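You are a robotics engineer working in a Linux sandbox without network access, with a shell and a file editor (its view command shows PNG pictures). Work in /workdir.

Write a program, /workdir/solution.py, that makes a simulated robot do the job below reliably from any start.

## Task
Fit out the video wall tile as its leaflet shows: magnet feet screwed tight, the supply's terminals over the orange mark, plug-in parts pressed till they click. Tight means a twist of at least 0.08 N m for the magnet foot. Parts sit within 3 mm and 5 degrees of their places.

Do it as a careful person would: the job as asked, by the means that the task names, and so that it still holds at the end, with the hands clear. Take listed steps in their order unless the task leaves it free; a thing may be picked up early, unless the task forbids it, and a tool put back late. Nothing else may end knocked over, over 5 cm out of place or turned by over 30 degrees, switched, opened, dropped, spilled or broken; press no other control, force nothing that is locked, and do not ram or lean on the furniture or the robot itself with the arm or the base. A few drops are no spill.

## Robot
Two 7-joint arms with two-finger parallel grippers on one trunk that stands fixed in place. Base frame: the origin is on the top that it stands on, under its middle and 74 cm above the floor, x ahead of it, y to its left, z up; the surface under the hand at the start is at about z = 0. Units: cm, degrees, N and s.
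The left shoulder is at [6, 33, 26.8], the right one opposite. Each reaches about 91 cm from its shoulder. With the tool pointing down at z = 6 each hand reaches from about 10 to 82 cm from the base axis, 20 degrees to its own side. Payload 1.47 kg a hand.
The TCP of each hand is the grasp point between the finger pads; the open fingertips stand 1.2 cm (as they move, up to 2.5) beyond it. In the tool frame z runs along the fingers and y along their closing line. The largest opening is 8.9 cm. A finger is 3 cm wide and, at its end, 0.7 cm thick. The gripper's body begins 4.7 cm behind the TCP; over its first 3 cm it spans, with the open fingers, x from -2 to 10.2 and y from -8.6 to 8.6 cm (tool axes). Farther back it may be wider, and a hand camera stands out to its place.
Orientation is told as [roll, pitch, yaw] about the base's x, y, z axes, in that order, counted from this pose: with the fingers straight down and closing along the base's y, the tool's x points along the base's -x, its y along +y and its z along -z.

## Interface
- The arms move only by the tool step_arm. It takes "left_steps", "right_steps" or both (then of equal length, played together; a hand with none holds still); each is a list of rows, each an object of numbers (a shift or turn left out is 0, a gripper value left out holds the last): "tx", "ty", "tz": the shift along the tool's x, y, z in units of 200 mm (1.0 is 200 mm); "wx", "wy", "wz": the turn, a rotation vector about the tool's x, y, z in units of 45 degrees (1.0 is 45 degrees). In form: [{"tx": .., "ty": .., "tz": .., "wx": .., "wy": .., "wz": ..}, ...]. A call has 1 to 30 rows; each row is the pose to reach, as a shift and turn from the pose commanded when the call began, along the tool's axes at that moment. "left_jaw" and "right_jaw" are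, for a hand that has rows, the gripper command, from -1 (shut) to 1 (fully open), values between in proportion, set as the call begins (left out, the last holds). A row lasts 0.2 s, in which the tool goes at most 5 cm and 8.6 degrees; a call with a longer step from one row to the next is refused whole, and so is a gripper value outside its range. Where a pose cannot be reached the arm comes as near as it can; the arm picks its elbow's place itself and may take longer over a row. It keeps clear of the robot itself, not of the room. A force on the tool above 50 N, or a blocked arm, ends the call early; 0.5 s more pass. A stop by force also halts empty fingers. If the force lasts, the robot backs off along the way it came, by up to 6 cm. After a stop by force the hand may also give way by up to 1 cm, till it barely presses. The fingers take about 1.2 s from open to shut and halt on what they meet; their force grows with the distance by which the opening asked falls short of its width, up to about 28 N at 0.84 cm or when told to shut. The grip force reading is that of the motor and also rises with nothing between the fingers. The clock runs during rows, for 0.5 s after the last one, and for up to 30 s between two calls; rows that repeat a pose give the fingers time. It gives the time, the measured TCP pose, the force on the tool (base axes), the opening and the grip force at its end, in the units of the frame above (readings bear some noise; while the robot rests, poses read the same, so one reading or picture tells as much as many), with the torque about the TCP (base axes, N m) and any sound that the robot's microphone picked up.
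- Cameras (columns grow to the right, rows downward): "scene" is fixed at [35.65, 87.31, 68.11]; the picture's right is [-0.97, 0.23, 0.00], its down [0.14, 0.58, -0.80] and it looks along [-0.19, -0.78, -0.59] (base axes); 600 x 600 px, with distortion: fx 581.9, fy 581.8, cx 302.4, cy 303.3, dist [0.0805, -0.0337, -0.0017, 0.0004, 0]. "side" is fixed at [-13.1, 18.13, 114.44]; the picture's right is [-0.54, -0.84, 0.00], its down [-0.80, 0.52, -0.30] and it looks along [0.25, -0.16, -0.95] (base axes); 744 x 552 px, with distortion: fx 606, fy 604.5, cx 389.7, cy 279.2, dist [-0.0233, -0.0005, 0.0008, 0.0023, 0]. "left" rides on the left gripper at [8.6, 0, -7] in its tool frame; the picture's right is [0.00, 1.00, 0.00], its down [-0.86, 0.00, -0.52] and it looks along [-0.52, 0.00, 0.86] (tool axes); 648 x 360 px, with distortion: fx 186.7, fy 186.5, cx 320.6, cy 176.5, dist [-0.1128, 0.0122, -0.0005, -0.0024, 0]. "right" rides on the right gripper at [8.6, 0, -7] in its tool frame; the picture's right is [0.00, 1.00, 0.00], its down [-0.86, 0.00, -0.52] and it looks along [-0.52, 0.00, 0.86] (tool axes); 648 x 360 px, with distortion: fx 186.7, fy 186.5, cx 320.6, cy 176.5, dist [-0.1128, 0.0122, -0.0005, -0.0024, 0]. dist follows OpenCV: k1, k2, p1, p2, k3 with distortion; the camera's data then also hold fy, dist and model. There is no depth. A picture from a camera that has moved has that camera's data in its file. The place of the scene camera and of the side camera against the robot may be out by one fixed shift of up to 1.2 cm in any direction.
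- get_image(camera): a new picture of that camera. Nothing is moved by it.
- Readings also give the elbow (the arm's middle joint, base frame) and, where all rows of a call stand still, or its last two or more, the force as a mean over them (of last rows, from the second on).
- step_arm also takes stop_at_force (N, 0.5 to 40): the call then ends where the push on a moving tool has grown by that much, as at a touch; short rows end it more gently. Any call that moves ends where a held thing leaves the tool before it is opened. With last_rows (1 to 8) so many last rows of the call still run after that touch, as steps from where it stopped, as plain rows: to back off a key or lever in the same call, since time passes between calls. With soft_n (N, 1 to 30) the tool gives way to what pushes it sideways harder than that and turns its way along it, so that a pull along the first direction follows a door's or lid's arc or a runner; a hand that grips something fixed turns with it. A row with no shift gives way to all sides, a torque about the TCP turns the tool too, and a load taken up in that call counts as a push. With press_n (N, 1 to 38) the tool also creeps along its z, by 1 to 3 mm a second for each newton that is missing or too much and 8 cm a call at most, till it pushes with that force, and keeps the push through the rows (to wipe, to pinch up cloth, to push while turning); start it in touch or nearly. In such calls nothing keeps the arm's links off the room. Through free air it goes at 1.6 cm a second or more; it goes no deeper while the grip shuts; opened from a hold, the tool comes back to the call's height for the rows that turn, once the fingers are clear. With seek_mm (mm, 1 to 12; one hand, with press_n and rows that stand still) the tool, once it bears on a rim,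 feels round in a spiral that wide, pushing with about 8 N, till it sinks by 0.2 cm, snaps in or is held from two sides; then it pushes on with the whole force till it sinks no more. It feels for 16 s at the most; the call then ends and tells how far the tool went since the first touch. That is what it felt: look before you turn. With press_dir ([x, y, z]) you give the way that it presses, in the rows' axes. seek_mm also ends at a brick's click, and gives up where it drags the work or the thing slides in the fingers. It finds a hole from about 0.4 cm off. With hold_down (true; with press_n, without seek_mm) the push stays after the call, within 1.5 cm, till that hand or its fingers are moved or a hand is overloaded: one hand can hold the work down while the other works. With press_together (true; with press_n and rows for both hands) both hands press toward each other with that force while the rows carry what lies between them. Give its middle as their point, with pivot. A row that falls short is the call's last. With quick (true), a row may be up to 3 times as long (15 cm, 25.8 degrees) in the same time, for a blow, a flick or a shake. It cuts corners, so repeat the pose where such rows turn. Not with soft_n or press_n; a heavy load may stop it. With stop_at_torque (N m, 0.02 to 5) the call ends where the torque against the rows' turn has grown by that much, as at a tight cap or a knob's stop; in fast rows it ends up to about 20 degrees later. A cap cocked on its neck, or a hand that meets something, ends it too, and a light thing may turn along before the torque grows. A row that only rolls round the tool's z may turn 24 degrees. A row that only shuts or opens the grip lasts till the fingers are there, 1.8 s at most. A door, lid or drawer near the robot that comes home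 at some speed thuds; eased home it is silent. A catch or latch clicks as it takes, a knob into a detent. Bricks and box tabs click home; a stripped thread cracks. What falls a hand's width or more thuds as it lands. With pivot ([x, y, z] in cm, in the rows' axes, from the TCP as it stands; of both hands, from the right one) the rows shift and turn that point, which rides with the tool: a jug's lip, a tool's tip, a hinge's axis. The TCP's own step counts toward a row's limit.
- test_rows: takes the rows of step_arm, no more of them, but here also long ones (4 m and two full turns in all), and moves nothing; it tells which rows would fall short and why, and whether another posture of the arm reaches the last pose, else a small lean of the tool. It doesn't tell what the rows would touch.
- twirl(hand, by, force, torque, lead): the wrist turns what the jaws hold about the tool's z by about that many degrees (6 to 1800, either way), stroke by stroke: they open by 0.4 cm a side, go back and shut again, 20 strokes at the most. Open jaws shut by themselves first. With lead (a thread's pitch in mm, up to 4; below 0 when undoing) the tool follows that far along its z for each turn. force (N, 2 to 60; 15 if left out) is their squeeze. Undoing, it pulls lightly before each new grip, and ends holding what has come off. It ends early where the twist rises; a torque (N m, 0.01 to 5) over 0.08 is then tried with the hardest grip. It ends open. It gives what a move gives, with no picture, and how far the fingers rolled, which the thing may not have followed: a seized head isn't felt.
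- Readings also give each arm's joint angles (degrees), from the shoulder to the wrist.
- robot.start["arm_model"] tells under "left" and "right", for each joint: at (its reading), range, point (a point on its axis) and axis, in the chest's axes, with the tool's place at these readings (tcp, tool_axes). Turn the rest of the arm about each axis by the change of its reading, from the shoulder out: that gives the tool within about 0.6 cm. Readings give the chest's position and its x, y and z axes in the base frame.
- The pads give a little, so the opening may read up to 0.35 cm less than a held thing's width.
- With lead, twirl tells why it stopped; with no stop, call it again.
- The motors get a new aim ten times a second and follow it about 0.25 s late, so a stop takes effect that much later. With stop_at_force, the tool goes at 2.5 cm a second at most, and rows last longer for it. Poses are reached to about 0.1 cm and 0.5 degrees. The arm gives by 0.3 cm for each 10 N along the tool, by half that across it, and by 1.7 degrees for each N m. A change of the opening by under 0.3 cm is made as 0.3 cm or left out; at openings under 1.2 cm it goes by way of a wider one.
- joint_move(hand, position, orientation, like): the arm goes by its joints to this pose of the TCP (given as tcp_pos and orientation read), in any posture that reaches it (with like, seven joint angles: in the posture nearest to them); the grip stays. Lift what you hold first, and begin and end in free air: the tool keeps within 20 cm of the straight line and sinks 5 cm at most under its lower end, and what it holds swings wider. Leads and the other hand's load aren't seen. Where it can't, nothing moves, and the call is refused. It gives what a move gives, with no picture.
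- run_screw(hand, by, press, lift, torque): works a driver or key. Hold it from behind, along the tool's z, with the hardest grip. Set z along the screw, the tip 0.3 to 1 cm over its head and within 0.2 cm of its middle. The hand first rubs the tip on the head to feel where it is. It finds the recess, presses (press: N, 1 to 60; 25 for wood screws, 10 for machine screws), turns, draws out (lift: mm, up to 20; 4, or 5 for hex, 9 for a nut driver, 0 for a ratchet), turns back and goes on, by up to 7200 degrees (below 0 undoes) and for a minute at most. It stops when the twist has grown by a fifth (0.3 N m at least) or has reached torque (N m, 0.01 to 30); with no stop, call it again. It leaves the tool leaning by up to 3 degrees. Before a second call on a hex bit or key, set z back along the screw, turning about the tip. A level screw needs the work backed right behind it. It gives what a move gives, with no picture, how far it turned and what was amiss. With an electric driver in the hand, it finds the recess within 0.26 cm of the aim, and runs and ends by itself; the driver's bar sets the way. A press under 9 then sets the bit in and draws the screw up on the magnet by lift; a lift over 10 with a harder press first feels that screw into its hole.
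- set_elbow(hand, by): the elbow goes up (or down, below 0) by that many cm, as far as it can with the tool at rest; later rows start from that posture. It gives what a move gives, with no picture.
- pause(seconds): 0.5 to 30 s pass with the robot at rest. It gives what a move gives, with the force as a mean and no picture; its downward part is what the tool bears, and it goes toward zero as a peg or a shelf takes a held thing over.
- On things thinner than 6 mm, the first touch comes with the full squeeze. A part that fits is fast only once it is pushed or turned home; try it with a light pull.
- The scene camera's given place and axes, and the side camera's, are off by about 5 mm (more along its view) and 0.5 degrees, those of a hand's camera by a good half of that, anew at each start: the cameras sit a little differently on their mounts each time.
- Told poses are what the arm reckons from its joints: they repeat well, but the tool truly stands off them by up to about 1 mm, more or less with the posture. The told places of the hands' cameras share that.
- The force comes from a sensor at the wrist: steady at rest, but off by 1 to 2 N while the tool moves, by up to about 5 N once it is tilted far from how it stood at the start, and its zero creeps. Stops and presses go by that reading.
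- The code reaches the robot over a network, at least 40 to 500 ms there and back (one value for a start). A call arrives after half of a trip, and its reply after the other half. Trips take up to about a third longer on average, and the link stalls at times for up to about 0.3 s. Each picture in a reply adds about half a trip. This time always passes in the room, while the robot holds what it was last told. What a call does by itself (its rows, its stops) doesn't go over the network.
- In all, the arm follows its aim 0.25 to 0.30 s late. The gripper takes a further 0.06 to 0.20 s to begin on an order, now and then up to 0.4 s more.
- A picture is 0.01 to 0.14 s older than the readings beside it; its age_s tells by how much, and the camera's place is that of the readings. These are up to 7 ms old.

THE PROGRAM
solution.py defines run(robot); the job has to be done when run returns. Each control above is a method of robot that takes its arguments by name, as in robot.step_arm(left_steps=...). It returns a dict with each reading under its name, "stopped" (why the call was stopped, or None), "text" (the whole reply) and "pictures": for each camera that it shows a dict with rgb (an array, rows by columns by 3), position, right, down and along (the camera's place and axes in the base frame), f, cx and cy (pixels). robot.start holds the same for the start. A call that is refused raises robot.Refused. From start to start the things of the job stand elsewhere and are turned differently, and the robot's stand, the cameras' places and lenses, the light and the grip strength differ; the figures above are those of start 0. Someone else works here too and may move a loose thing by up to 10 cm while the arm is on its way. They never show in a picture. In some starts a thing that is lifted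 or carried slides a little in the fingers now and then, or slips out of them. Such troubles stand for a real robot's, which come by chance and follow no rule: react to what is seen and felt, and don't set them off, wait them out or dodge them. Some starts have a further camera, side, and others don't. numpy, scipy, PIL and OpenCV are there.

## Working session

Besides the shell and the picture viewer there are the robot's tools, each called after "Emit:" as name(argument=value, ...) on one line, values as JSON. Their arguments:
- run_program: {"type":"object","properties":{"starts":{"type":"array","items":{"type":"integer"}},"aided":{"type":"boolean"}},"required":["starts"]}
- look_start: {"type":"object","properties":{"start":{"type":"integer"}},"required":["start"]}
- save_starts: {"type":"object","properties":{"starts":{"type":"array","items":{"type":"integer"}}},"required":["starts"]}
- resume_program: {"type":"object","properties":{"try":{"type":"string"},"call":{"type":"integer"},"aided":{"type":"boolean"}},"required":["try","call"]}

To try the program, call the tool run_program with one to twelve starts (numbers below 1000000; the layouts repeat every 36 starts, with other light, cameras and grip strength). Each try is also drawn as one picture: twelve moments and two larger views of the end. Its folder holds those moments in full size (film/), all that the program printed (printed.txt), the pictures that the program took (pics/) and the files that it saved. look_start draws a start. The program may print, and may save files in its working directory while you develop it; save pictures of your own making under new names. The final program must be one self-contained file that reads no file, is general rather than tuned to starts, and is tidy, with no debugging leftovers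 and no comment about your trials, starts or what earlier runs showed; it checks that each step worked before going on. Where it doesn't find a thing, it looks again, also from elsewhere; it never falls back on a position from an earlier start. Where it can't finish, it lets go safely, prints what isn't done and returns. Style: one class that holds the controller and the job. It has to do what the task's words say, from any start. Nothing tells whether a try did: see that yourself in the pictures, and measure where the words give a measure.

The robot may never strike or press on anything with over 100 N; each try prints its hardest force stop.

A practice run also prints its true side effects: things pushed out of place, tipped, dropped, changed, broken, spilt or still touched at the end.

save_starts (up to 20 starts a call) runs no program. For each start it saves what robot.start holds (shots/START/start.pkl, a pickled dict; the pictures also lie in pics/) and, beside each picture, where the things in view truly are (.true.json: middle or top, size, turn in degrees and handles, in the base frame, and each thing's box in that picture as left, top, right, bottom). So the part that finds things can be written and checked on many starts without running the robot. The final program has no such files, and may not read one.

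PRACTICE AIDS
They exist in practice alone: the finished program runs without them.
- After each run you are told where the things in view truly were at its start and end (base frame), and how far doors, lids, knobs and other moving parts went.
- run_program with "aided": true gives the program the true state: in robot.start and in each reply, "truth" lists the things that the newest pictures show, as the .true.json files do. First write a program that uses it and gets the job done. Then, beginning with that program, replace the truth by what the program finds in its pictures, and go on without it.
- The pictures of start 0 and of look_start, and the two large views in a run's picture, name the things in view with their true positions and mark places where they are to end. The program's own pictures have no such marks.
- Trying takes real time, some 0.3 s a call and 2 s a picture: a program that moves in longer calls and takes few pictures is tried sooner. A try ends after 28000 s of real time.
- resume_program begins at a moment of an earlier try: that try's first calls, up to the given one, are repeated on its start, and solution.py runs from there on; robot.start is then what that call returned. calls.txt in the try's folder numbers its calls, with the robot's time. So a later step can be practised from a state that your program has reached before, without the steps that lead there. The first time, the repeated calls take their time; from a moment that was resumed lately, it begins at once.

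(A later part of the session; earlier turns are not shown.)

```bash
cd /workdir && cat src/e_class.py src/f_motion.py
```

```text
class Setback(Exception):
    """A step did not work."""


class TileFitter:
    """Finds the tile and its parts with the hand cameras and fits them one after the other."""

    def __init__(self, robot):
        self.robot = robot
        self.state = robot.start
        self.random = np.random.default_rng(0)
        self.arms = {hand: self.read_arm(hand) for hand in HANDS}
        self.homes = {hand: self.home_postures(hand) for hand in HANDS}
        self.cameras = {hand: self.read_camera(hand) for hand in HANDS}
        self.held = dict.fromkeys(HANDS)
        self.failed = {hand: [] for hand in HANDS}
        self.tile = self.leaflet = None
        self.holders, self.loose, self.fitted = [], [], []
        self.upset, self.setbacks = [], 0
        self.sounds, self.unloaded = "", np.zeros(3)

    def log(self, *words):
        print(f"[{self.state['time']:.0f} s]", *words)

    # ------------------------------------------------------------------ kinematics

    def read_arm(self, hand):
        """The arm's joint axes and spheres, turned back to zero joint angles."""
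        model = self.state["arm_model"][hand]
        frame = pose(self.state["chest position"], np.array(self.state["chest axes"]).T)
        directions, points = [], []
        for axis, point, angle in zip(model["axis"], model["point"], model["at"]):
            directions.append(frame[:3, :3] @ unit(axis))
            points.append(carry(frame, point))
            frame = frame @ pose(point) @ pose(turn=rot(axis, -angle)) @ pose(-np.array(point))
        tool = frame @ pose(model["tcp"], Rotation.from_matrix(np.array(model["tool_axes"]).T).as_matrix())
        mirror = np.array([1, 1 if hand == "right" else -1, 1])
        balls = np.array([(*(points[0] + centre * mirror), radius, link) for link, first, last, radius in LINKS
                          for centre in np.linspace(first, last, 2 + int(np.linalg.norm(np.subtract(first, last)) / 6))])
        cross = np.array([np.cross(np.eye(3), axis) for axis in directions])
        return Record(axes=np.array(directions), points=np.array(points), tool=tool, cross=cross,
                      limits=np.array(model["range"]), balls=balls[:, :4], links=balls[:, 4].astype(int))

    def link_frames(self, hand, joints):
        arm = self.arms[hand]
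        angles = np.radians(np.atleast_2d(joints))[..., None, None]
        steps = np.zeros(angles.shape[:2] + (4, 4))
        steps[..., :3, :3] = np.eye(3) + np.sin(angles) * arm.cross + (1 - np.cos(angles)) * (arm.cross @ arm.cross)
        steps[..., :3, 3] = arm.points - (steps[..., :3, :3] @ arm.points[..., None])[..., 0]
        steps[..., 3, 3] = 1
        frames = np.tile(np.eye(4), (len(steps), 8, 1, 1))
        for joint in range(7):
            frames[:, joint + 1] = frames[:, joint] @ steps[:, joint]
        return frames

    def forward(self, hand, joints):
        return self.link_frames(hand, joints)[:, 7] @ self.arms[hand].tool

    def inverse(self, hand, goals, joints, swivel=1.0):
        """Joint angles for tool poses, from seeds; also tells which were reached within the joints' ranges."""
        arm = self.arms[hand]
        goals = np.broadcast_to(goals, (len(joints), 4, 4))
        joints, missed = np.array(joints, float), np.ones(len(joints))
        mobility = np.array([1, 1, swivel, 1, 1, 1, 1])
        busy = np.arange(len(joints))
        for _ in range(30):
            frames = self.link_frames(hand, joints[busy])
            tool = frames[:, 7] @ arm.tool
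            turn = goals[busy, :3, :3] @ tool[:, :3, :3].transpose(0, 2, 1)
            error = np.c_[(goals[busy, :3, 3] - tool[:, :3, 3]) / 30, Rotation.from_matrix(turn).as_rotvec()]
            missed[busy] = np.linalg.norm(error, axis=1)
            direction = (frames[:, :7, :3, :3] @ arm.axes[..., None])[..., 0]
            point = (frames[:, :7, :3, :3] @ arm.points[..., None])[..., 0] + frames[:, :7, :3, 3]
            lever = np.cross(direction, tool[:, None, :3, 3] - point) / 30
            jacobian = np.concatenate([lever, direction], 2) * mobility[:, None]
            error *= np.minimum(1, 0.6 / np.maximum(missed[busy], 1e-9))[:, None]
            square = jacobian.transpose(0, 2, 1) @ jacobian + 0.002 * np.eye(6)
            joints[busy] += np.degrees((jacobian @ np.linalg.solve(square, error[..., None]))[..., 0]) * mobility
            joints[busy, :6] = np.clip(joints[busy, :6], arm.limits[:6, 0] + 4, arm.limits[:6, 1] - 4)
            busy = busy[missed[busy] > 1e-3]
            if not len(busy):
                break
        joints[:, 6] = (joints[:, 6] + 180) % 360 - 180
        return joints, (missed < 3e-3) & (np.abs(joints[:, 6]) < arm.limits[6, 1] - 12)

    def postures(self, hand, goals):
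        """Elbow-up joint angles for tool poses, and which are in reach. Near the arm's own foot the wrist flips over."""
        arm, goals = self.arms[hand], np.reshape(goals, (-1, 4, 4))
        sense = np.sign(arm.axes[0, 2])

        def solve(seeds, targets):
            rolled = self.forward(hand, seeds)[:, :3, :3].transpose(0, 2, 1) @ targets[:, :3, :3]
            seeds[:, 6] = sense * heading((rolled[:, 0, 0] + rolled[:, 1, 1], rolled[:, 1, 0] - rolled[:, 0, 1]))
            found, reached = self.inverse(hand, targets, seeds, 0.12)
            return found, np.where(reached, self.strain(found), np.inf)

        wrist = goals[:, :3, 3] - 24.7 * goals[:, :3, 2] - arm.points[0]
        bearing, reach, still = sense * heading(wrist.T), np.hypot(wrist[:, 0], wrist[:, 1]), np.zeros(len(goals))
        joints, strain = solve(np.c_[bearing, np.interp(reach, (20, 70), (-45, 50)), still,
                                     np.interp(reach, (20, 70), (165, 60)), still, still + 65, still], goals)
        for swivel in (50, 70, 92):
            near = np.flatnonzero((reach < 26) & (strain > 2))
            if len(near):
                seeds = np.tile([1.1 * swivel, -20, -swivel, 158, 145, -33, 0], (len(near), 1))
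                seeds[:, 0] += bearing[near]
                flipped, other = solve(seeds, goals[near])
                better = other < strain[near]
                joints[near[better]], strain[near[better]] = flipped[better], other[better]
        return joints, np.isfinite(strain)

    def home_postures(self, hand):
        """Where an arm waits: high and out to its own side, or turned to the back to leave all the room."""
        arm = self.arms[hand]
        homes = self.postures(hand, [pose(arm.points[0] + (reach, 0, 12), rot("z", 180) @ DOWN) for reach in (34, 42)])[0]
        homes[:, 0] = np.sign(arm.axes[0, 2] * arm.points[0, 1]) * np.array([60, 167])
        return homes

    def strain(self, joints):
        """How awkward postures are: near a joint's end, stretched out, or with a straight or flipped wrist."""
        joints = np.abs(np.atleast_2d(joints))
        return (np.maximum(joints[:, 6] - 125, 0) / 35 + np.maximum(joints[:, 3] - 160, 0) / 10
                + np.maximum(55 - joints[:, 3], 0) / 20 + np.maximum(30 - joints[:, 5], 0) / 15
                + joints[:, 2] / 90 + np.clip(joints[:, 4] - 90, 0, 40) / 40 + np.maximum(joints[:, 4] - 150, 0) / 15)

    def failures_near(self, hand, joints):
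        """For each posture, how often a step has failed in one like it."""
        return sum(np.abs(joints - failed).max(-1) < 9 for failed in self.failed[hand])

    # ------------------------------------------------------------------ clearance

    def hand_spheres(self, hand, width=None):
        """Spheres in the tool frame of the gripper at an opening, or else of it as it is and of what it holds."""
        balls = [finger_spheres(self.width(hand) if width is None else width), HAND_BODY + (0, 0, 0, 0.4)]
        part = self.held[hand] if width is None else None
        if part is not None:
            own = part.kind.balls
            balls.append(np.c_[carry(part.in_hand, own[:, :3]), own[:, 3]])
        return np.vstack(balls)

    def arm_spheres(self, hand, joints, width=None):
        """Centres, radii and link numbers of all spheres of an arm; the hand counts as link 7."""
        arm, own = self.arms[hand], self.hand_spheres(hand, width)
        points = np.vstack([arm.balls[:, :3], carry(arm.tool, own[:, :3])])
        links = np.r_[arm.links, [7] * len(own)]
        frames = self.link_frames(hand, joints)[:, links]
        centres = (frames[..., :3, :3] @ points[..., None])[..., 0] + frames[..., :3, 3]
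        return centres, np.r_[arm.balls[:, 3], own[:, 3]], links

    def arm_clearance(self, hand, joints, other, width=None):
        """Gap between an arm and the other one."""
        centres, radii, links = self.arm_spheres(hand, joints, width)
        return sphere_gaps(centres[:, links >= 2], radii[links >= 2], *self.arm_spheres(OTHER[hand], other)[:2])

    def robot_clearance(self, hand, joints, width=None, other=None):
        """Gap between an arm and itself, the trunk and the other arm (at its present or at given joint angles)."""
        centres, radii, links = self.arm_spheres(hand, joints, width)
        moving, outer, inner = links >= 2, links >= 5, links <= 2
        return np.minimum.reduce([
            self.arm_clearance(hand, joints, self.joints(OTHER[hand]) if other is None else other, width),
            sphere_gaps(centres[:, moving], radii[moving], TRUNK[:, :3], TRUNK[:, 3]),
            sphere_gaps(centres[:, outer], radii[outer], centres[:, inner], radii[inner])])

    def best_clearance(self, hand, joints, width):
        """Gap between an arm and the robot once the other arm has made way."""
        return self.robot_clearance(hand, joints, width, self.homes[OTHER[hand]][1])

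    def room_clearance(self, hand, joints, blocks, width=None):
        centres, radii, links = self.arm_spheres(hand, joints, width)
        moving = links >= 3
        return (box_distances(centres[:, moving], blocks) - (radii + (links < 7))[moving]).min(axis=1)

    def clearance(self, hand, joints, blocks, width=None, other=None):
        return np.minimum(self.room_clearance(hand, joints, blocks, width),
                          self.robot_clearance(hand, joints, width, other))

    def room(self):
        """The wall behind the leaflet, the leaflet and the neighbour's work."""
        if self.tile is None:
            return [block(np.eye(4), (42, -200, 0), (200, 200, 27)), block(np.eye(4), (62, -200, 0), (200, 200, 200))]
        return [block(self.tile, (36.3, -200, 0), (200, 200, 200)),
                block(self.leaflet @ LEAFLET_LEAN, (-0.2, -21.3, 0), (1, 21.3, 30.8)),
                block(self.leaflet, (10, -17, 0), (20, 17, 17)), block(self.tile, (-10.9, 45.8, 0), (0, 57, 1.2)),
                block(self.tile, (-8, 49.5, 0), (8.5, 57, 3.5)), block(self.tile, (-25, 57.5, 0), (40, 200, 13)),
                block(self.tile, (14, 57.5, 0), (40, 200, 27))]

    def obstacles(self):
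        """What a travelling arm keeps away from."""
        blocks = self.room() + [block(np.eye(4), (-200, -200, -50), (200, 200, 3))]
        return blocks + ([] if self.tile is None else [block(self.tile, (-13.5, -13.5, 0), (13.5, 13.5, 5.5))])

    # ------------------------------------------------------------------ moving

    def joints(self, hand):
        return np.array(self.state[hand + "_joint angles"], float)

    def tool(self, hand):
        turn = Rotation.from_euler("xyz", self.state[hand + "_orientation"], degrees=True).as_matrix()
        return pose(self.state[hand + "_tcp_pos"], turn @ DOWN)

    def width(self, hand):
        return float(self.state[hand + "_width"])

    def force(self, hand):
        return np.array(self.state[hand + "_wrist_force"], float)

    def call(self, name, **arguments):
        self.state = getattr(self.robot, name)(**arguments)
        self.sounds += str(self.state.get("heard", ""))
        for hand, part in self.held.items():
            if part and (self.width(hand) < 0.6 * part.width - 0.1
                         or f"({hand} hand): the held thing left" in (self.state["stopped"] or "")):
                self.held[hand] = None
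                self.lose(part, self.tool(hand)[:3, 3])
                raise Setback("it slipped out of the fingers")
        return self.state

    def rows(self, hand, goal, speed, turn_speed=7.5):
        """Rows of a straight move from the measured pose; speeds are per row."""
        step = inv(self.tool(hand)) @ goal
        shift, turn = step[:3, 3], Rotation.from_matrix(step[:3, :3]).as_rotvec(degrees=True)
        count = int(np.clip(np.ceil(max(np.linalg.norm(shift) / speed, np.linalg.norm(turn) / turn_speed)), 1, 28))
        values = np.r_[shift / 20, turn / 45]
        return [dict(zip(("tx", "ty", "tz", "wx", "wy", "wz"), map(float, values * row / count)))
                for row in range(1, count + 1)]

    def glide(self, hand, goal, speed=3.0, opening=None, **options):
        """A straight move; tells whether the tool arrived."""
        options[hand + "_steps"] = self.rows(hand, goal, speed)
        if opening is not None:
            options[hand + "_jaw"] = float(np.clip(2 * opening / OPEN - 1, -1, 1))
        stopped = self.call("step_arm", **options)["stopped"]
        distance, angle = gap(self.tool(hand), goal)
        return not stopped and distance < 0.3 and angle < 2

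    def can_glide(self, hand, *goals):
        steps = [self.rows(hand, goal, np.inf, np.inf)[-1] for goal in goals]
        return "fall short" not in self.robot.test_rows(**{hand + "_steps": steps})["text"]

    def set_jaws(self, hand, opening):
        self.call("step_arm", **{hand + "_steps": [{}], hand + "_jaw": float(np.clip(2 * opening / OPEN - 1, -1, 1))})

    def route(self, hand, goal, spread):
        """Postures to pass through on straight lines in joint space, or None."""
        start, blocks = self.joints(hand), self.obstacles()
        ends = self.clearance(hand, np.array([start, goal]), blocks)

        def clear(first, second):
            line = np.linspace(first, second, 3 + int(np.abs((second - first) * (1, 1, .5, .7, .4, .4, .2)).max() / 2.5))
            line = line[1:-1]
            tools = self.forward(hand, np.vstack([line, start, goal]))
            away = [np.linalg.norm(tools[:-2, :3, 3] - end[:3, 3], axis=1) for end in tools[-2:]]
            need = np.minimum.reduce([np.full(len(line), 2.2), ends[0] - 0.5 + 0.15 * away[0],
                                      ends[1] - 0.5 + 0.15 * away[1]])
            return (all((self.clearance(hand, line[first_row::4], blocks) >= need[first_row::4]).all()
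                        for first_row in range(min(4, len(line)))) and (tools[:-2, 2, 2] < 0.3).all())

        if clear(start, goal):
            return [goal]
        raised = [pose((0, 0, up)) @ tool for tool in self.forward(hand, np.array([start, goal])) for up in (6, 14)]
        lifted, reached = self.inverse(hand, np.array(raised), np.repeat([start, goal], 2, axis=0))
        share = self.random.uniform(-0.15, 1.15, (300 * spread, 1))
        extra = start + share * (goal - start) + self.random.normal(size=(len(share), 7)) * (22, 18, 6, 18, 12, 16, 50) * spread
        limits = self.arms[hand].limits
        nodes = np.vstack([lifted[reached], np.clip(extra, limits[:, 0] + 12, limits[:, 1] - 8)])
        nodes = nodes[self.clearance(hand, nodes, blocks) > 2.2][:60 * spread]
        nodes = np.vstack([start, goal, nodes])
        length = np.linalg.norm((nodes[:, None] - nodes) * (1, 1, 1, 1, .6, .6, .3), axis=2) + 25
        checked = set()
        for _ in range(400 * spread):
            cost, before = csgraph.dijkstra(length, indices=0, return_predecessors=True)
            if cost[1] > 1e4:
                break
            path = [1]
            while path[-1]:
                path.append(before[path[-1]])
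            for leg in zip(path[1:], path):
                if leg not in checked and not clear(*nodes[list(leg)]):
                    length[leg] = length[leg[::-1]] = 1e5
                    break
                checked.add(leg)
            else:
                return list(nodes[path[-2::-1]])
        return None

    def hop(self, hand, first, second, goal=None, retries=2):
        """Goes by the joints: in halves where the tool would swing wide, and in short stretches with a part in hand."""
        line = self.forward(hand, np.linspace(first, second, 9))
        places, middle = line[:, :3, 3], (first + second) / 2
        swing = np.linalg.norm(places - np.linspace(places[0], places[-1], 9), axis=1).max()
        long = np.linalg.norm(places[-1] - places[0]) > 14 or np.abs(second - first).max() > 70
        if swing < 12 and places[:, 2].min() > places[[0, -1], 2].min() - 3 and not (long and self.held[hand]):
            goal = line[-1] if goal is None else goal
            angles = Rotation.from_matrix(goal[:3, :3] @ DOWN).as_euler("xyz", degrees=True)
            try:
                reply = self.call("joint_move", hand=hand, position=goal[:3, 3].tolist(), orientation=angles.tolist(),
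                                  like=second.tolist())
                return not reply["stopped"] and gap(self.tool(hand), goal)[0] < 1
            except self.robot.Refused:
                self.note("refused", hand, goal[:3, 3], second, retries)
                retries -= 1
        return (retries >= 0 and self.hop(hand, first, middle, None, retries)
                and self.hop(hand, middle, second, goal, retries))

    def travel(self, hand, joints, goal=None):
        """Takes an arm to a posture through free air; tells whether it got there."""
        path = self.route(hand, joints, 1) or self.route(hand, joints, 2)
        if path and all(self.hop(hand, self.joints(hand), node, goal if node is path[-1] else None) for node in path):
            return True
        self.note("no travel", hand, bool(path), joints)
        self.failed[hand].append(joints)
        return False

    def waits_at(self, hand):
        """The home posture that an arm is in, if any."""
        return [home for home in self.homes[hand] if np.abs(self.joints(hand) - home).max() < 10]

    def go(self, hand, joints, goal=None):
        """Travels once the other arm has made way."""
        other = OTHER[hand]
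        lower = self.inverse(hand, self.forward(hand, joints) @ inv(HOVER), [joints])[0]
        homes = self.waits_at(other) + list(self.homes[other])
        home = max(homes, key=lambda home: min(self.arm_clearance(hand, np.vstack([joints, lower]), home).min(), 5))
        return (np.abs(self.joints(other) - home).max() < 10 or self.travel(other, home)) and self.travel(hand, joints, goal)
```

```bash
cd /workdir && cat src/g_look.py src/h_find.py src/i_plan.py
```

```text
    # ------------------------------------------------------------------ looking

    def read_camera(self, hand):
        picture = self.robot.get_image(camera=hand)["pictures"][hand]
        optics = dict(focal=np.array([picture["f"], picture["fy"]]), centre=np.array([picture["cx"], picture["cy"]]),
                      lens=picture["dist"], size=np.array(picture["rgb"].shape[1::-1]))
        return Record(optics=optics, mount=MOUNT, gain=np.ones(3), frames=[], table=[])

    def viewpoint(self, hand, joints, other, tool=None):
        """A hand camera's place and what hides things from it, with the arms in the given postures."""
        tool, width = (self.forward(hand, joints)[0], OPEN) if tool is None else (tool, self.width(hand))
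        own, own_radii, links = self.arm_spheres(hand, joints, OPEN)
        far, far_radii, far_links = self.arm_spheres(OTHER[hand], other, OPEN)
        beyond_fingers = (far_links < 7) | (far_radii > 2.2)
        balls = np.vstack([np.c_[own[0], own_radii][links < 6], np.c_[far[0], far_radii][beyond_fingers], TRUNK])
        screens = [(gripper_shape(width), tool),
                   (gripper_shape(self.width(OTHER[hand])), self.forward(OTHER[hand], other)[0])]
        if self.leaflet is not None:
            screens.append((LEAFLET, self.leaflet @ LEAFLET_LEAN))
        return Record(hand=hand, tool=tool, camera=tool @ self.cameras[hand].mount, screens=screens, balls=balls,
                      **self.cameras[hand].optics)

    def take_picture(self, hand):
        self.call("pause", seconds=0.5)
        return self.robot.get_image(camera=hand)["pictures"][hand]["rgb"]

    def see(self, hand):
        rgb = cv2.GaussianBlur(np.float32(self.take_picture(hand)), (0, 0), 0.5)
        if self.width(hand) > OPEN - 0.05 and len(self.cameras[hand].frames) < 8:
            self.calibrate(hand, rgb)
        view = self.viewpoint(hand, self.joints(hand), self.joints(OTHER[hand]), self.tool(hand))
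        view.tones = self.develop(hand, rgb)
        return view

    def develop(self, hand, rgb):
        """A picture's tones, exposed so that the table has its usual brightness."""
        rgb = rgb * np.float32(self.cameras[hand].gain)
        some = rgb[10:290:4, 80:570:4].reshape(-1, 3)
        table = some[is_table(tone(some))]
        return tone(rgb * (sum(PALETTE["table"]) / np.percentile(table.sum(1), 60) if len(table) > 400 else 1))

    def calibrate(self, hand, rgb):
        """Takes a camera's colour balance from the table and its seat on the hand from the open fingers."""
        camera = self.cameras[hand]
        camera.frames.append(rgb)
        middle = rgb[20:190:3, 150:500:3].reshape(-1, 3)
        camera.table += list(middle[is_table(tone(middle))])
        if len(camera.table) > 200:
            camera.gain = PALETTE["table"] / np.median(camera.table, axis=0)
        view = self.viewpoint(hand, self.joints(hand), self.joints(OTHER[hand]), np.eye(4))
        view.camera, view.screens, view.balls = MOUNT, [], np.zeros((0, 4))
        view.tones = tone(np.mean(camera.frames, axis=0) * camera.gain)
        pads, support = align(OPEN_PADS, np.eye(4), [view], (0.3, 0.3, 0.3, 0, 0, 0),
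                              reaches=(12, 8, 5, 3, 2, 1.5))
        if support > 0.7:
            camera.mount = inv(pads) @ MOUNT

    def look_at(self, point, distance, hands=HANDS, unlike=()):
        """A picture of a point from as steeply above as can be; with unlike, from another side than those views."""
        point, options = np.array(point, float), []
        back = pose(-carry(MOUNT, distance * unit((0, -0.36, 1))))
        tools = np.array([pose(point, rot("z", yaw) @ rot("x", roll) @ rot("y", -lean) @ DOWN) @ back
                          for yaw in range(0, 360, 30)
                          for lean, roll in ((-8, 0), (10, 0), (28, 0), (-28, 0), (0, 25), (0, -25))])
        sights = unit((tools @ MOUNT)[:, :3, 3] - point)
        slant = np.degrees(np.arccos(sights[:, 2])) / 15
        for view in unlike:
            apart = np.degrees(np.arccos(np.clip(sights @ unit(view.camera[:3, 3] - point), -1, 1)))
            slant += np.maximum(35 - apart, 0) / 5
        for hand in hands:
            joints, reached = self.postures(hand, tools)
            room = np.minimum(self.room_clearance(hand, joints, self.obstacles(), OPEN),
                              self.best_clearance(hand, joints, OPEN))
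            cost = slant + self.strain(joints) + np.abs(joints - self.joints(hand)).max(1) / 150
            cost += 4 * self.failures_near(hand, joints) + np.maximum(3 - room, 0)
            cost += (not self.waits_at(OTHER[hand])) + (self.arm_clearance(hand, joints, self.homes[OTHER[hand]][0]) < 6)
            options += [(cost[index], hand, joints[index]) for index in np.flatnonzero(reached & (room > 1.5))]
        around = point + [(0, 0, 0), (1.5, 0, 0), (-1.5, 0, 0), (0, 1.5, 0), (0, -1.5, 0)]
        for _, hand, joints in sorted(options, key=lambda option: option[0])[:25]:
            if visible(self.viewpoint(hand, joints, self.homes[OTHER[hand]][1]), around).all() and self.go(hand, joints):
                if self.width(hand) < OPEN - 0.05:
                    self.set_jaws(hand, OPEN)
                return self.see(hand)
        return None

    # ------------------------------------------------------------------ finding things

    def find_tile(self):
        """Finds the tile from high up, then measures it and the leaflet from near."""
        for spot in ((32, -15), (32, -40), (32, 10), (32, -65), (32, 35), (50, -15), (15, -15)):
            view = self.look_at((*spot, 0), 44)
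            for find in search(scan(view, [], spot, 90), TILE_REST, 0.45)[:2] if view else []:
                near = self.look_at(carry(find.place, (-4, 0, 2)), 30) or view
                place, support = align(TILE, find.place, [near], (1, 1, 0, 0, 0, 6), reaches=(8, 6, 4, 3, 2, 1.5))
                if support > 0.45:
                    face, support = align(LEAFLET, place @ pose((15.9, 0, 0)) @ LEAFLET_LEAN, [near, view],
                                          (1.5, 1.5, 0, 0, 0, 2), reaches=(12, 8, 5, 3, 2))
                    self.tile, self.leaflet = place, face @ inv(LEAFLET_LEAN)
                    return
        raise Setback("the tile is not to be found")

    def fixed_things(self):
        return [Record(body=TILE, place=self.tile), Record(body=FIXTURE, place=self.tile),
                Record(body=LEAFLET_STAND, place=self.leaflet)] + self.fitted

    def ground_things(self):
        return self.fixed_things() + self.holders

    def on_bench(self, points):
        """Which points lie over this job's part of the table."""
        local = carry(inv(self.tile), points)
        return ((points[:, 0] > -4.8) & (local[:, 0] < 36) & (local[:, 1] > -56) & (local[:, 1] < 52)
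                & (np.abs(local[:, :2]).max(1) > 12.5))

    def near_tile(self, points):
        return np.abs(carry(inv(self.tile), points)[..., :2]).max(-1) < 16

    def lose(self, part, point):
        """Notes that a part is to be looked for under a point, lying any way up."""
        part.place, part.like = flat(*point[:2], 2.4 * self.near_tile(point), 0) @ part.rest.pose, 2
        self.loose.append(part)
        self.upset.append(part.kind.name)

    def rests_of(self, *kinds):
        return [rest for made in kinds for rest in made.rests + made.fallen * (made.name in self.upset)]

    def detect(self, looks, size, rests, known, least, within=None):
        """The things in squares of some views. What explains most of a picture is believed first."""
        finds, believed = [], []
        for view, centre in looks:
            patch = scan(view, known, centre, size, within or self.on_bench)
            finds += [find for rest in rests for find in search(patch, rest, min(least, 0.42))]
        for find in sorted(finds, key=lambda find: -find.gain):
            ray = middle(find) + np.outer(np.arange(-2, 3, 0.4), unit(find.view.camera[:3, 3] - middle(find)))
            if (box_distances(ray, blocks_of(believed)).min() > 0.3
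                    and all(np.linalg.norm(middle(find) - middle(thing)) > 1.5 for thing in believed)):
                find.place = align(find.body, find.place, [find.view], (0.4, 0.4, 0, 0, 0, 8), reaches=(3, 2, 1.5))[0]
                find.like = likeness(find.view, find.body, find.place, known)
                if find.like > least:
                    believed.append(find)
        return believed

    def detect_parts(self, looks, size, sought=None):
        """The parts in some views. For one that has fallen, the tile is searched too and less likeness will do."""
        known = self.ground_things()
        finds = self.detect(looks, size, self.rests_of(*PARTS), known, 0.56)
        if sought and sought.name in self.upset:
            others = known + [find for find in finds if find.kind is not sought]
            faint = self.detect(looks, size, self.rests_of(sought), others, 0.33,
                                lambda points: self.on_bench(points) | self.near_tile(points))
            finds += [find for find in faint if box_distances(middle(find), blocks_of(finds)) > 1]
        return finds

    def survey(self, spots, sought=None):
        """Looks at spots given in the tile's frame and notes all that lies about."""
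        points = [carry(self.tile, (*spot, 0)) for spot in spots]
        looks = [(view, point) for point in points for view in [self.look_at(point, 30)] if view]
        self.holders = max(self.detect(looks, 44, self.rests_of(*HOLDERS), self.fixed_things(), 0.65), self.holders, key=len)
        self.loose = self.detect_parts(looks, 44, sought)

    def examine(self, thing):
        """Finds a part anew in near views, and how it rests."""
        first = self.look_at(middle(thing), 19) or self.look_at(middle(thing), 28)
        if first is None:
            thing.like -= 0.3
            raise Setback("no camera gets a view of it")
        finds = [find for find in self.detect_parts([(first, middle(thing))], 30, thing.kind)
                 if np.linalg.norm((middle(find) - middle(thing))[:2]) < 13]
        self.loose = finds + [old for old in self.loose if old is not thing
                              and box_distances(middle(old), blocks_of(finds)) > 0.7]
        finds = [find for find in finds if find.kind is thing.kind]
        if not finds:
            raise Setback("it is not where it was thought to be")
        part = min(finds, key=lambda find: np.linalg.norm(middle(find) - middle(thing)) - 20 * find.like)
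        views = [first]
        for _ in range(2):
            view = self.look_at(middle(part), 17, [first.hand], views) or self.look_at(middle(part), 20, unlike=views)
            views += [view] if view else []
            fit = self.measure(part, views)
            if fit.score > 1.35 and not fit.tilted:
                break
        if fit.score < 1:
            self.loose = [old for old in self.loose if old is not part]
            raise Setback("what was found is something else")
        part.rest, part.body, part.place, part.tilted = fit.rest, fit.rest.body, fit.place, fit.tilted
        return part

    def measure(self, part, views):
        """Tries each way that a part may rest against some views; gives the one that fits best."""
        known = self.ground_things() + [thing for thing in self.loose if thing is not part]

        def tried(rest, place, freedom, tilted=False):
            place, support = align(rest.body, place, views, freedom, place[:3, :3] if tilted else np.eye(3),
                                   (7, 5, 3, 2, 1.5) if tilted else (5, 3, 2, 1.5))
            looks = np.mean([likeness(view, rest.body, place, known) for view in views])
            points = carry(place, rest.body.points)
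            on_table = abs(points[:, 2].min()) < 0.05
            borne = points[:, 2].min() > -0.3 and box_distances(points - (0, 0, 0.45), blocks_of(known)).min() < 0
            return Record(rest=rest, place=place, tilted=tilted,
                          score=support + looks - 0.06 * tilted - 0.3 * (not (borne or on_table and not tilted)))

        sight = views[0].camera[:3, 3] - middle(part)
        lowest = carry(part.place, part.body.corners)[:, 2].min()
        places = [pose(sight * (height - lowest) / sight[2]) @ part.place for height in np.arange(0, lowest + 3, 0.3)]
        likeliest = max(places, key=lambda place: likeness(views[-1], part.body, place, known))
        trials = [tried(rest, place @ inv(part.rest.pose) @ flat(0, 0, 0, yaw) @ rest.pose,
                        (0.4, 0.4, rise, 0, 0, 12 if rest.period else 0))
                  for place, rise in ((places[0], 0), (likeliest, 0.3)) for rest in self.rests_of(part.kind)
                  for yaw in range(0, rest.period or 1, 90 if rest is part.rest or part.rest.period else 30)]
        trials.sort(key=lambda trial: -trial.score)
        leans = [np.eye(3)] + [rot(axis, angle) for axis in "xy" for angle in (-35, -17, 17, 35)]
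        freedom = (0.4, 0.4, 0.4, 10, 10, 0 if len(part.kind.turns) > 2 else 10)
        for level in trials[:1 if trials[0].score > 1.45 else 3]:
            centre = pose(carry(level.place, level.rest.body.middle), (level.place @ inv(level.rest.pose))[:3, :3])
            for lean in leans[:1 if trials[0].score > 1.45 else None]:
                place = centre @ pose(turn=lean) @ inv(centre) @ level.place
                sunk = min(carry(place, level.rest.body.corners)[:, 2].min(), 0)
                trial = tried(level.rest, pose(-sight * sunk / sight[2]) @ place, freedom, True)
                trials += [trial] if gap(trial.place, level.place)[1] > 4 else []
        best = max(trials, key=lambda trial: trial.score)
        self.note("measured", [best.rest is r for r in self.rests_of(part.kind)].index(True), carry(best.place, best.rest.body.middle), np.sort([t.score for t in trials])[::-1][:3], "TILTED" * best.tilted, np.degrees(np.arccos(best.place[2, 2].clip(-1, 1))))
        return best

    # ------------------------------------------------------------------ planning

    def surroundings(self, point, without=None):
        """The blocks that a hand at work near a point has to keep off."""
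        things = self.ground_things() + [thing for thing in self.loose if thing is not without]
        return self.room() + [item for item in blocks_of(things) if box_distances(point, [item]) < 16]

    def approaches(self, part, place, choices, hands=HANDS):
        """The ways to come down on a part at a place with some grasps, the best first."""
        pairs = [(grasp, turn @ grasp.pose) for grasp in choices for turn in part.kind.turns]
        pairs = [pair for pair in pairs if (place @ pair[1])[2, 2] < -0.65]
        if not pairs:
            return []
        tools, widths = place @ np.array([pair[1] for pair in pairs]), np.array([pair[0].width for pair in pairs])
        blocks, ways = self.surroundings(place[:3, 3], part), []
        gaps = np.zeros((len(tools), 1 + len(PLAY)))
        for width, (column, play) in itertools.product(set(widths), enumerate((0,) + PLAY)):
            balls, chosen = self.hand_spheres(None, width + play), widths == width
            centres = balls[:, :3] @ tools[chosen, :3, :3].transpose(0, 2, 1) + tools[chosen, None, :3, 3]
            room = np.minimum(box_distances(centres, blocks), centres[..., 2] + 0.7) - balls[:, 3]
            gaps[chosen, column] = np.where((centres[..., 2] - balls[:, 3]).min(1) > 0, room.min(1), -1)
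        worth = np.minimum(np.minimum(gaps[:, :1], gaps[:, 1:]), 0.3 * np.array(PLAY))
        free = np.flatnonzero(worth.max(1) > -0.02)
        for hand in hands if len(free) else ():
            low, reached = self.postures(hand, tools[free])
            high, also = self.inverse(hand, tools[free] @ HOVER, low)
            room = np.min([(self.best_clearance(hand, joints, 4), self.room_clearance(hand, joints, self.room(), 4))
                           for joints in (low, high)], axis=(0, 1))
            cost = (np.maximum(self.strain(low), self.strain(high)) + np.maximum(2.5 - room, 0)
                    + 6 * (0.45 - worth[free].max(1)) + np.degrees(np.arccos(-tools[free, 2, 2].clip(-1, 1))) / 15
                    + 4 * self.failures_near(hand, high))
            for row in np.flatnonzero(reached & also & (room > 0.3) & (np.abs(high - low).max(1) < 35)):
                grasp, turned = pairs[free[row]]
                ways.append(Record(hand=hand, grasp=grasp, pose=turned, joints=high[row], cost=cost[row] + grasp.cost,
                                   opening=grasp.width + PLAY[worth[free[row]].argmax()]))
        return sorted(ways, key=lambda way: way.cost)

    def plan(self, part, seats):
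        """How to take a part up, and the seat it then goes to, or else the place where it is laid down first."""
        def meant_to(*uses):
            return [grasp for grasp in part.kind.grasps if grasp.use in uses]

        def straight(place):
            plans = [Record(way=way, seat=seat, fit=fit, relay=None, cost=way.cost + fit.cost)
                     for way in self.approaches(part, place, meant_to("fit", "give"))[:60] for seat, fit in fits
                     if (fit.grasp is way.grasp and fit.hand == way.hand
                         or way.grasp.use == "give" and fit.hand != way.hand and not fit.grasp.cost)]
            return min(plans, key=lambda plan: plan.cost, default=Record(cost=np.inf))

        fits = list({(id(seat), way.hand, id(way.grasp)): (seat, way) for seat in seats for way in
                     self.approaches(part, self.tile @ seat, meant_to("fit"))[::-1]}.values())
        best, least = straight(part.place), min((fit.cost for _, fit in fits), default=0)
        best.cost += 8 * part.tilted
        takes = self.approaches(part, part.place, meant_to("move", "give")) if best.cost > least + 4 else []
        for place in self.free_places(part) if takes else ():
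            later = straight(place).cost
            puts = self.approaches(part, place, meant_to("move", "give")) if later < least + 3 else []
            for put in puts:
                way = next((way for way in takes if way.hand == put.hand and way.grasp is put.grasp), None)
                if way and way.cost + put.cost + later + 2 < best.cost:
                    best = Record(way=way, relay=place, cost=way.cost + put.cost + later + 2)
            if best.cost < takes[0].cost + least + 4:
                break
        if np.isinf(best.cost):
            raise Setback("no way to take it to its seat")
        return best

    def free_places(self, part):
        """Poses on the open table where a part may be laid down as it rests now, the handiest first."""
        points = np.array([(x, y, 0.0) for x in range(6, 62, 2) for y in range(-60, 50, 2)])
        turns = [flat(0, 0, 0, yaw) @ part.rest.pose for yaw in range(0, part.rest.period or 1, 45)]
        points = points[self.on_bench(points)]
        outlines = points[:, None, None] + np.array([carry(turn, part.kind.balls[:, :3]) for turn in turns]) * (1, 1, 0)
        things = self.ground_things() + [thing for thing in self.loose if thing is not part]
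        reaches = np.array([np.linalg.norm(outlines - arm.points[0] * (1, 1, 0), axis=-1) for arm in self.arms.values()])
        room = np.minimum.reduce([box_distances(outlines + (0, 0, 0.3), self.room() + blocks_of(things)), reaches.min(0) - 10,
                                  np.linalg.norm(outlines, axis=-1) - 7]).min(-1) - part.kind.balls[0, 3]
        cost = np.where(room > 1, np.abs(reaches.mean(-1) - 42).sum(0) / 10 - np.minimum(room, 5), np.inf)
        for _ in range(8):
            best = cost.min(1).argmin()
            for turn in np.argsort(cost[best]):
                if np.isfinite(cost[best, turn]):
                    yield pose(points[best]) @ turns[turn]
            cost[np.linalg.norm(points - points[best], axis=1) < 8] = np.inf

    def meeting(self, giver, fit):
        """Postures in which one hand holds its part out and the other can take it as it is to be fitted."""
        part, taker = self.held[giver], OTHER[giver]
        takes = [part.in_hand @ turn @ fit.grasp.pose for turn in part.kind.turns]
        across = min(abs(take[1, 1]) for take in takes) + 0.05
        takes = [take for take in takes if abs(take[1, 1]) < across]
        toward = 90 if giver == "right" else -90
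        turns = [rot("z", toward + yaw) @ rot("y", -lean) @ DOWN @ rot("z", spin)
                 for yaw in range(-60, 61, 20) for lean in (30, 45, 60, 75, 90) for spin in range(0, 360, 90)]
        points = np.array(list(itertools.product((18, 24, 30, 38, 46), range(-24, 25, 8), (9, 12, 15))))
        over_tile = np.clip(17 - np.abs(carry(inv(self.tile), points)[:, :2]).max(1), 0, 4) / 3
        extras = over_tile + np.abs(points[:, 1]) / 40 + points[:, 2] / 4
        pairs = [(pose(point, turn) @ pose(-part.in_hand[:3, 3]), take, extra) for turn in turns for take in takes
                 if (turn @ take[:3, 2])[2] < 0.1 for point, extra in zip(points, extras)]
        pairs = [pairs[index] for index in self.random.permutation(len(pairs))[:1500]]
        gives, takes, cost = (np.array(values) for values in zip(*pairs))
        giving, reached = self.postures(giver, gives)
        taking, also = self.postures(taker, gives @ takes @ STAND_OFF[0])
        closed, near = self.inverse(taker, gives @ takes, taking)
        kept = np.flatnonzero(reached & also & near & (np.abs(closed - taking).max(1) < 25))
        width, blocks = fit.grasp.width + PLAY[0], self.obstacles()
        room = np.minimum.reduce([self.room_clearance(giver, giving[kept], blocks),
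                                  self.clearance(taker, taking[kept], blocks, width, giving[kept]),
                                  self.robot_clearance(giver, giving[kept], None, taking[kept]),
                                  self.room_clearance(taker, closed[kept], blocks, width)])
        cost = (cost[kept] + self.strain(giving[kept]) + self.strain(taking[kept]) + self.strain(closed[kept])
                + np.maximum(3 - room, 0) + np.where(room > 1, 0, np.inf))
        return [Record(give=gives[kept[row]], take=takes[kept[row]], giving=giving[kept[row]], taking=taking[kept[row]],
                       cost=cost[row]) for row in np.argsort(cost)[:6] if np.isfinite(cost[row])]
```

```bash
cd /workdir && cat src/j_hand.py src/k_fit.py src/l_job.py
```

```text
    # ------------------------------------------------------------------ handling

    def reach(self, way, place):
        """Brings a hand to where it waits before it comes down on a place."""
        goal = place @ way.pose
        if not self.go(way.hand, way.joints, goal @ HOVER):
            raise Setback("there is no free way for the arm")
        if not self.can_glide(way.hand, goal @ pose((0, 0, -3)), goal):
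            self.failed[way.hand].append(way.joints)
            raise Setback("the arm cannot come down there")

    def grasp(self, hand, part, grasp, in_hand):
        """Closes in on a part, stopping at a touch, and shuts the fingers on it."""
        start, goal, opening = self.tool(hand), part.place @ inv(in_hand), self.width(hand)
        self.failed[hand].append(self.joints(hand))
        self.glide(hand, goal @ pose((0, 0, max((inv(goal) @ start)[2, 3], -4.5))))
        if self.glide(hand, goal, 0.35, stop_at_force=5):
            self.set_jaws(hand, 0)
            if abs(self.width(hand) - grasp.width + 0.05) < min(0.3, 0.5 * grasp.width):
                self.loose = [thing for thing in self.loose if thing is not part]
                short = (inv(self.tool(hand)) @ goal)[:3, 3] * (1, 0, 1)
                self.held[hand], part.in_hand, part.width = part, pose(short) @ in_hand, self.width(hand)
                self.failed[hand].pop()
                return
            self.note("width", self.width(hand))
            self.set_jaws(hand, opening)
        self.glide(hand, start)
        raise Setback("the fingers did not get hold of it")

    def let_go(self, hand, opening):
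        self.held[hand] = None
        self.set_jaws(hand, opening)
        self.glide(hand, self.tool(hand) @ HOVER, 1.5)

    def take(self, part, way):
        """Makes sure from right above that a part is still there, and lifts it."""
        hand = way.hand
        self.set_jaws(hand, way.opening)
        self.reach(way, part.place)
        view = self.see(hand)
        place = align(part.body, part.place, [view], (0.3, 0.3, 0, 0, 0, 4 if part.rest.period else 0))[0]
        like = likeness(view, part.body, place, self.ground_things())
        self.note("take", hand, way.grasp.use, way.grasp.width, way.opening, gap(place, part.place), like, way.cost)
        if like < 0.45 - 0.04 * self.setbacks:
            raise Setback("it is no longer where it was")
        part.place = place
        self.grasp(hand, part, way.grasp, inv(way.pose))
        raised = pose((0, 0, 1.5)) @ self.tool(hand)
        if not (self.glide(hand, raised, 0.4, stop_at_force=12) and self.glide(hand, raised @ pose((0, 0, -4.5)), 1)):
            self.failed[hand].append(way.joints)
            raise Setback("it is caught")

    def ways_down(self, hand, place):
        """The ways to bring a held part to a place."""
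        part = self.held[hand]
        return self.approaches(part, place, [Record(width=part.width, cost=0, pose=inv(part.in_hand))], [hand])

    def put_down(self, hand, first=()):
        """Lays a held part on the open table, in one of some poses if that can be done."""
        part = self.held[hand]
        for place in itertools.chain(first, self.free_places(part)):
            for way in self.ways_down(hand, place)[:1]:
                self.reach(way, place)
                self.glide(hand, pose((0, 0, 2)) @ place @ way.pose)
                self.glide(hand, pose((0, 0, -0.5)) @ place @ way.pose, 0.15, stop_at_force=3)
                part.place, part.like = self.tool(hand) @ part.in_hand, 2
                self.loose.append(part)
                self.let_go(hand, way.opening)
                return
        raise Setback("there is no room to put it down")

    def hand_over(self, giver, fit):
        """Passes a part to the other hand, which takes it by its top."""
        part, taker = self.held[giver], OTHER[giver]
        self.set_jaws(taker, fit.grasp.width + PLAY[0])
        for option in self.meeting(giver, fit):
            take = option.give @ option.take
            if (self.go(giver, option.giving, option.give) and self.travel(taker, option.taking, take @ STAND_OFF[0])
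                    and self.can_glide(taker, take @ STAND_OFF[1], take)):
                break
        else:
            raise Setback("the hands cannot meet")
        views = [self.see(taker)]
        self.glide(taker, take @ STAND_OFF[1])
        views.append(self.see(taker))
        expected = self.tool(giver) @ part.in_hand
        part.place, support = align(part.kind.body, expected, views, (0.3, 0.3, 0.3, 0, 5, 0), self.tool(giver)[:3, :3],
                                    (8, 5, 3, 2, 1.5))
        self.note("meet", gap(part.place, expected), support, (inv(self.tool(giver)) @ part.place)[:3, 3] - part.in_hand[:3, 3], option.cost, option.give[:3, 3])
        taken = Record(**{**vars(part), "rest": part.kind.rests[0], "body": part.kind.body})
        self.grasp(taker, taken, fit.grasp, inv(option.take) @ part.in_hand)
        self.held[giver] = None
        self.set_jaws(giver, part.width + PLAY[1])
        self.glide(giver, self.tool(giver) @ pose((0, 0, -9)), 1.5)

    # ------------------------------------------------------------------ fitting

    def nudge(self, hand, shift):
        """Shifts the pose that a hand is told to keep; under load the hand itself goes less far."""
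        step = np.array(shift) @ self.tool(hand)[:3, :3] / 20
        return self.call("step_arm", **{hand + "_steps": [dict(zip(("tx", "ty", "tz"), map(float, step)))]})

    def touch(self, hand, goal, high, low):
        """Feels downward from one height over a tool pose to another; gives where from that pose the tool stopped."""
        under = goal[2, 3] + high - self.tool(hand)[2, 3]
        if under > 0:
            self.nudge(hand, (0, 0, under + 0.2))
        self.glide(hand, pose((0, 0, high + 0.15)) @ goal, 1)
        self.glide(hand, pose((0, 0, high)) @ goal, 1)
        self.unloaded = self.force(hand)
        self.glide(hand, pose((0, 0, low)) @ goal, 0.1, stop_at_force=3)
        return self.tool(hand)[:3, 3] - goal[:3, 3]

    def push(self, hand, most, lowest=0.0):
        """Pushes down ever harder, giving way to the sides, till something clicks or the tool is down at a height."""
        for _ in range(int(most / 1.5)):
            felt = self.force(hand) - self.unloaded
            if "snap" in self.sounds or felt[2] > most - 1 or self.tool(hand)[2, 3] < lowest:
                break
            if self.nudge(hand, (*0.022 * felt[:2], -np.clip(0.03 * (most - felt[2]), 0.05, 0.2)))["stopped"]:
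                break
        self.note("push", felt, self.sounds, self.tool(hand)[2, 3] - lowest) if most > 15 else None

    def ease_off(self, hand):
        self.nudge(hand, (self.force(hand) - self.unloaded) * (0.015, 0.015, 0.035))

    def sight(self, hand, seat):
        """Measures the held part and its socket in one picture.

        Gives the tool's pose with the part on its seat, and the line of sight, along which the picture tells little.
        """
        part, view = self.held[hand], self.see(hand)
        held = view.tool @ part.in_hand
        ray = unit(carry(held, part.body.middle) - view.camera[:3, 3])
        across = axes(np.cross(view.tool[:3, 1], ray), ray)
        (place, level_fit), (turned, turned_fit) = (
            align(part.body, held, [view], (0.15, 0.02, 0, 0, turn, 0), across, (6, 4, 3, 2, 1.5)) for turn in (0, 4))
        self.note("in hand", ((carry(place, part.body.middle) - carry(held, part.body.middle)) @ across)[:2],
                  Rotation.from_matrix(turned[:3, :3] @ held[:3, :3].T).as_rotvec(degrees=True) @ across[:, 1], level_fit, turned_fit)
        if gap(turned, held)[1] > 5 + self.setbacks and turned_fit > level_fit:
            part.in_hand = inv(view.tool) @ turned
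            raise Setback("it has turned in the fingers")
        part.in_hand = inv(view.tool) @ place
        view.screens += [(thing.body, thing.place) for thing in self.fitted] + [(part.body, place)]
        tile = align(TILE, self.tile, [view], (0.15, 0.15, 0.05, 0.1, 0.1, 0.3))[0]
        socket = around(TILE, seat[:3, 3], part.body.radius + 1.8)
        tile = align(socket, tile, [view], (0.1, 0.1, 0, 0, 0, 0), reaches=(3, 2, 1.5))[0]
        spot = pose((tile @ seat)[:3, 3], (self.tile @ seat)[:3, :3])
        return min(spot @ part.kind.turns @ inv(part.in_hand), key=lambda tool: gap(tool, view.tool)[1]), ray

    def enter(self, hand, seated, ray):
        """Touches the socket's rim to learn how low the part hangs, then probes till it sinks in or the socket yields."""
        made = self.held[hand].kind
        lower = self.touch(hand, seated @ pose((0, 0.45, 0)), made.rim + 0.9, made.rim - 0.6)[2] - made.rim
        self.note("rim", lower)
        if abs(lower) > 0.6:
            raise Setback("it does not meet its socket")
        seated = pose(lower * ray / ray[2]) @ seated
        spots = np.array(list(itertools.product(np.arange(-20, 21) / 50, np.arange(-12, 13) / 50, [0])))
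        chances = np.exp(-np.linalg.norm(spots / (0.12, 0.07, 1), axis=1))
        spots = spots @ seated[:3, :3].T * (1, 1, 0)
        depth = 0.15 if made.joint == "screwed" else 0.3
        for _ in range(14):
            aim = spots[chances.argmax()]
            touched = self.touch(hand, pose(aim) @ seated, made.rim + 0.3, -0.1)[2]
            if made.joint != "screwed" and touched > made.rim - depth:
                self.push(hand, 11)
            reached = self.tool(hand)[:3, 3] - seated[:3, 3]
            self.note("probe", aim @ seated[:3, :2], reached @ seated[:3, :2], made.rim - touched, made.rim - reached[2])
            if reached[2] < made.rim - depth or touched - reached[2] > 0.1:
                return pose(reached * (1, 1, 0)) @ seated
            self.ease_off(hand)
            for tried, width in ((reached, 0.08), (aim, 0.03)):
                chances *= 1 - 0.97 * np.exp(-(np.linalg.norm((spots - tried)[:, :2], axis=1) / width) ** 4)
        raise Setback("it does not go into its socket")

    def screw(self, hand):
        """Turns a foot till it is tight. The fingers end open."""
        self.held[hand], turned = None, 0
        for _ in range(5):
            reply = self.call("twirl", hand=hand, by=1500, force=15, torque=0.12, lead=0.7)
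            turned += reply.get("fingers rolled", 0)
            if reply["stopped"]:
                break
        self.note("turned", turned, reply["stopped"], self.sounds)
        return "twist" in (reply["stopped"] or "")

    def press_home(self, hand, part):
        """Presses on a part's top with the shut fingertips."""
        top = 9 - cast(part.body, (0, 0, 9), np.array([(0, 0, 8)]))[1][0]
        self.set_jaws(hand, 0)
        home = pose(carry(part.place, (0, 0, top + tip_depth(0))), self.tool(hand)[:3, :3])
        height = self.touch(hand, home, part.kind.rim + 0.5, -0.4)[2]
        self.note("top", height)
        if -0.3 < height < part.kind.rim + 0.25:
            self.push(hand, 47, home[2, 3] - 0.4)
            self.ease_off(hand)
        self.glide(hand, home @ HOVER, 1.5)

    def install(self, hand, seat):
        """Sets a held part into a seat, makes it fast and looks whether it sits there."""
        part, ways = self.held[hand], self.ways_down(hand, self.tile @ seat)
        if not ways:
            raise Setback("it cannot be fitted as it is held")
        self.reach(ways[0], self.tile @ seat)
        self.glide(hand, pose((0, 0, 3.5)) @ self.tile @ seat @ ways[0].pose)
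        self.sounds = ""
        seated = self.enter(hand, *self.sight(hand, seat))
        part.place = seated @ part.in_hand
        if part.kind.joint == "screwed":
            fast = self.screw(hand)
        else:
            self.push(hand, 38 if part.kind.joint == "plugged" else 12, seated[2, 3] - 0.15)
            fast = part.kind.joint == "laid" and self.tool(hand)[2, 3] < seated[2, 3] + 0.25
            self.ease_off(hand)
        self.note("at", self.tool(hand)[:3, 3] - seated[:3, 3])
        self.let_go(hand, ways[0].opening)
        if part.kind.joint == "plugged" and "snap" not in self.sounds or part.kind.name == "power supply":
            self.press_home(hand, part)
        view = self.see(hand)
        place, support = align(part.body, part.place, [view], (0.15, 0.15, 0, 0, 0, 1))
        self.note("seated", gap(place, part.place), support, likeness(view, part.body, place, self.ground_things()))
        if not (fast or part.kind.joint == "plugged" and "snap" in self.sounds):
            self.lose(part, middle(part))
            raise Setback("it is not fast in its seat")
        part.place, part.seat = self.tile @ seat, seat
        self.fitted.append(part)

    # ------------------------------------------------------------------ the job

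    def free_seats(self, made):
        return [seat for seat in made.seats if all(thing.seat is not seat for thing in self.fitted)]

    def advance(self, made):
        """Fits a part of a kind to one of its free seats, or lays it down where that will be easier."""
        found = [thing for thing in self.loose if thing.kind is made and thing.like > 0]
        if not found:
            self.upset.append(made.name)
            self.survey(np.vstack([SPOTS, (-3, 0)]) + self.random.uniform(-7, 7, (len(SPOTS) + 1, 2)), made)
            raise Setback("none was known, so the table was searched again")
        part = self.examine(max(found, key=lambda thing: thing.like))
        part.like, rest = 0.3, part.rest
        plan = self.plan(part, self.free_seats(made))
        self.take(part, plan.way)
        if plan.relay is not None:
            return self.put_down(plan.way.hand, [plan.relay])
        if plan.fit.hand != plan.way.hand:
            self.hand_over(plan.way.hand, plan.fit)
            if made.body.radius > 3.5 and any(rest is fallen for fallen in made.fallen):
                return self.put_down(plan.fit.hand)
        self.install(plan.fit.hand, plan.seat)
        self.setbacks = 0
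        self.log(made.name, "fitted")

    def recover(self):
        """Draws the hands back from what they are near, and lays down what they hold."""
        for hand in sorted(HANDS, key=lambda hand: bool(self.held[hand])):
            if self.clearance(hand, self.joints(hand), self.obstacles())[0] < 1.5:
                self.glide(hand, self.tool(hand) @ pose((0, 0, -5)), 0.5, stop_at_force=15)
        for hand in HANDS:
            if self.held[hand]:
                self.put_down(hand)

    def fit_all(self, made):
        """Fills all seats of a kind, and begins anew after each setback."""
        self.setbacks, clear = 0, True
        for _ in range(20 * len(made.seats)):
            try:
                if not clear:
                    self.recover()
                clear = True
                self.advance(made)
            except (Setback, self.robot.Refused) as setback:
                self.log(f"{made.name}: {setback}")
                self.setbacks, clear = self.setbacks + 1, False
            if not self.free_seats(made):
                return
            if self.setbacks > 12:
                break
        raise Setback(f"gave up on the {made.name}")

    def withdraw(self):
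        """Leaves the hands empty and clear of the work."""
        for _ in range(3):
            try:
                self.recover()
                break
            except (Setback, self.robot.Refused) as setback:
                self.log(setback)
        for hand in HANDS:
            if self.held[hand]:
                self.held[hand] = None
                self.glide(hand, pose((0, 0, -14)) @ self.tool(hand), 0.5, stop_at_force=4)
                self.let_go(hand, self.width(hand) + PLAY[0])
            self.go(hand, self.homes[hand][0])

    def run(self):
        try:
            self.find_tile()
            self.survey(SPOTS)
            for made in PARTS:
                self.fit_all(made)
        except (Setback, self.robot.Refused) as setback:
            self.log(setback)
        self.withdraw()
        missing = [f"{made.name} ({len(self.free_seats(made))})" for made in PARTS if self.free_seats(made)]
        self.log("not fitted: " + ", ".join(missing) if missing else "the tile is fitted out")


def run(robot):
    TileFitter(robot).run()
```

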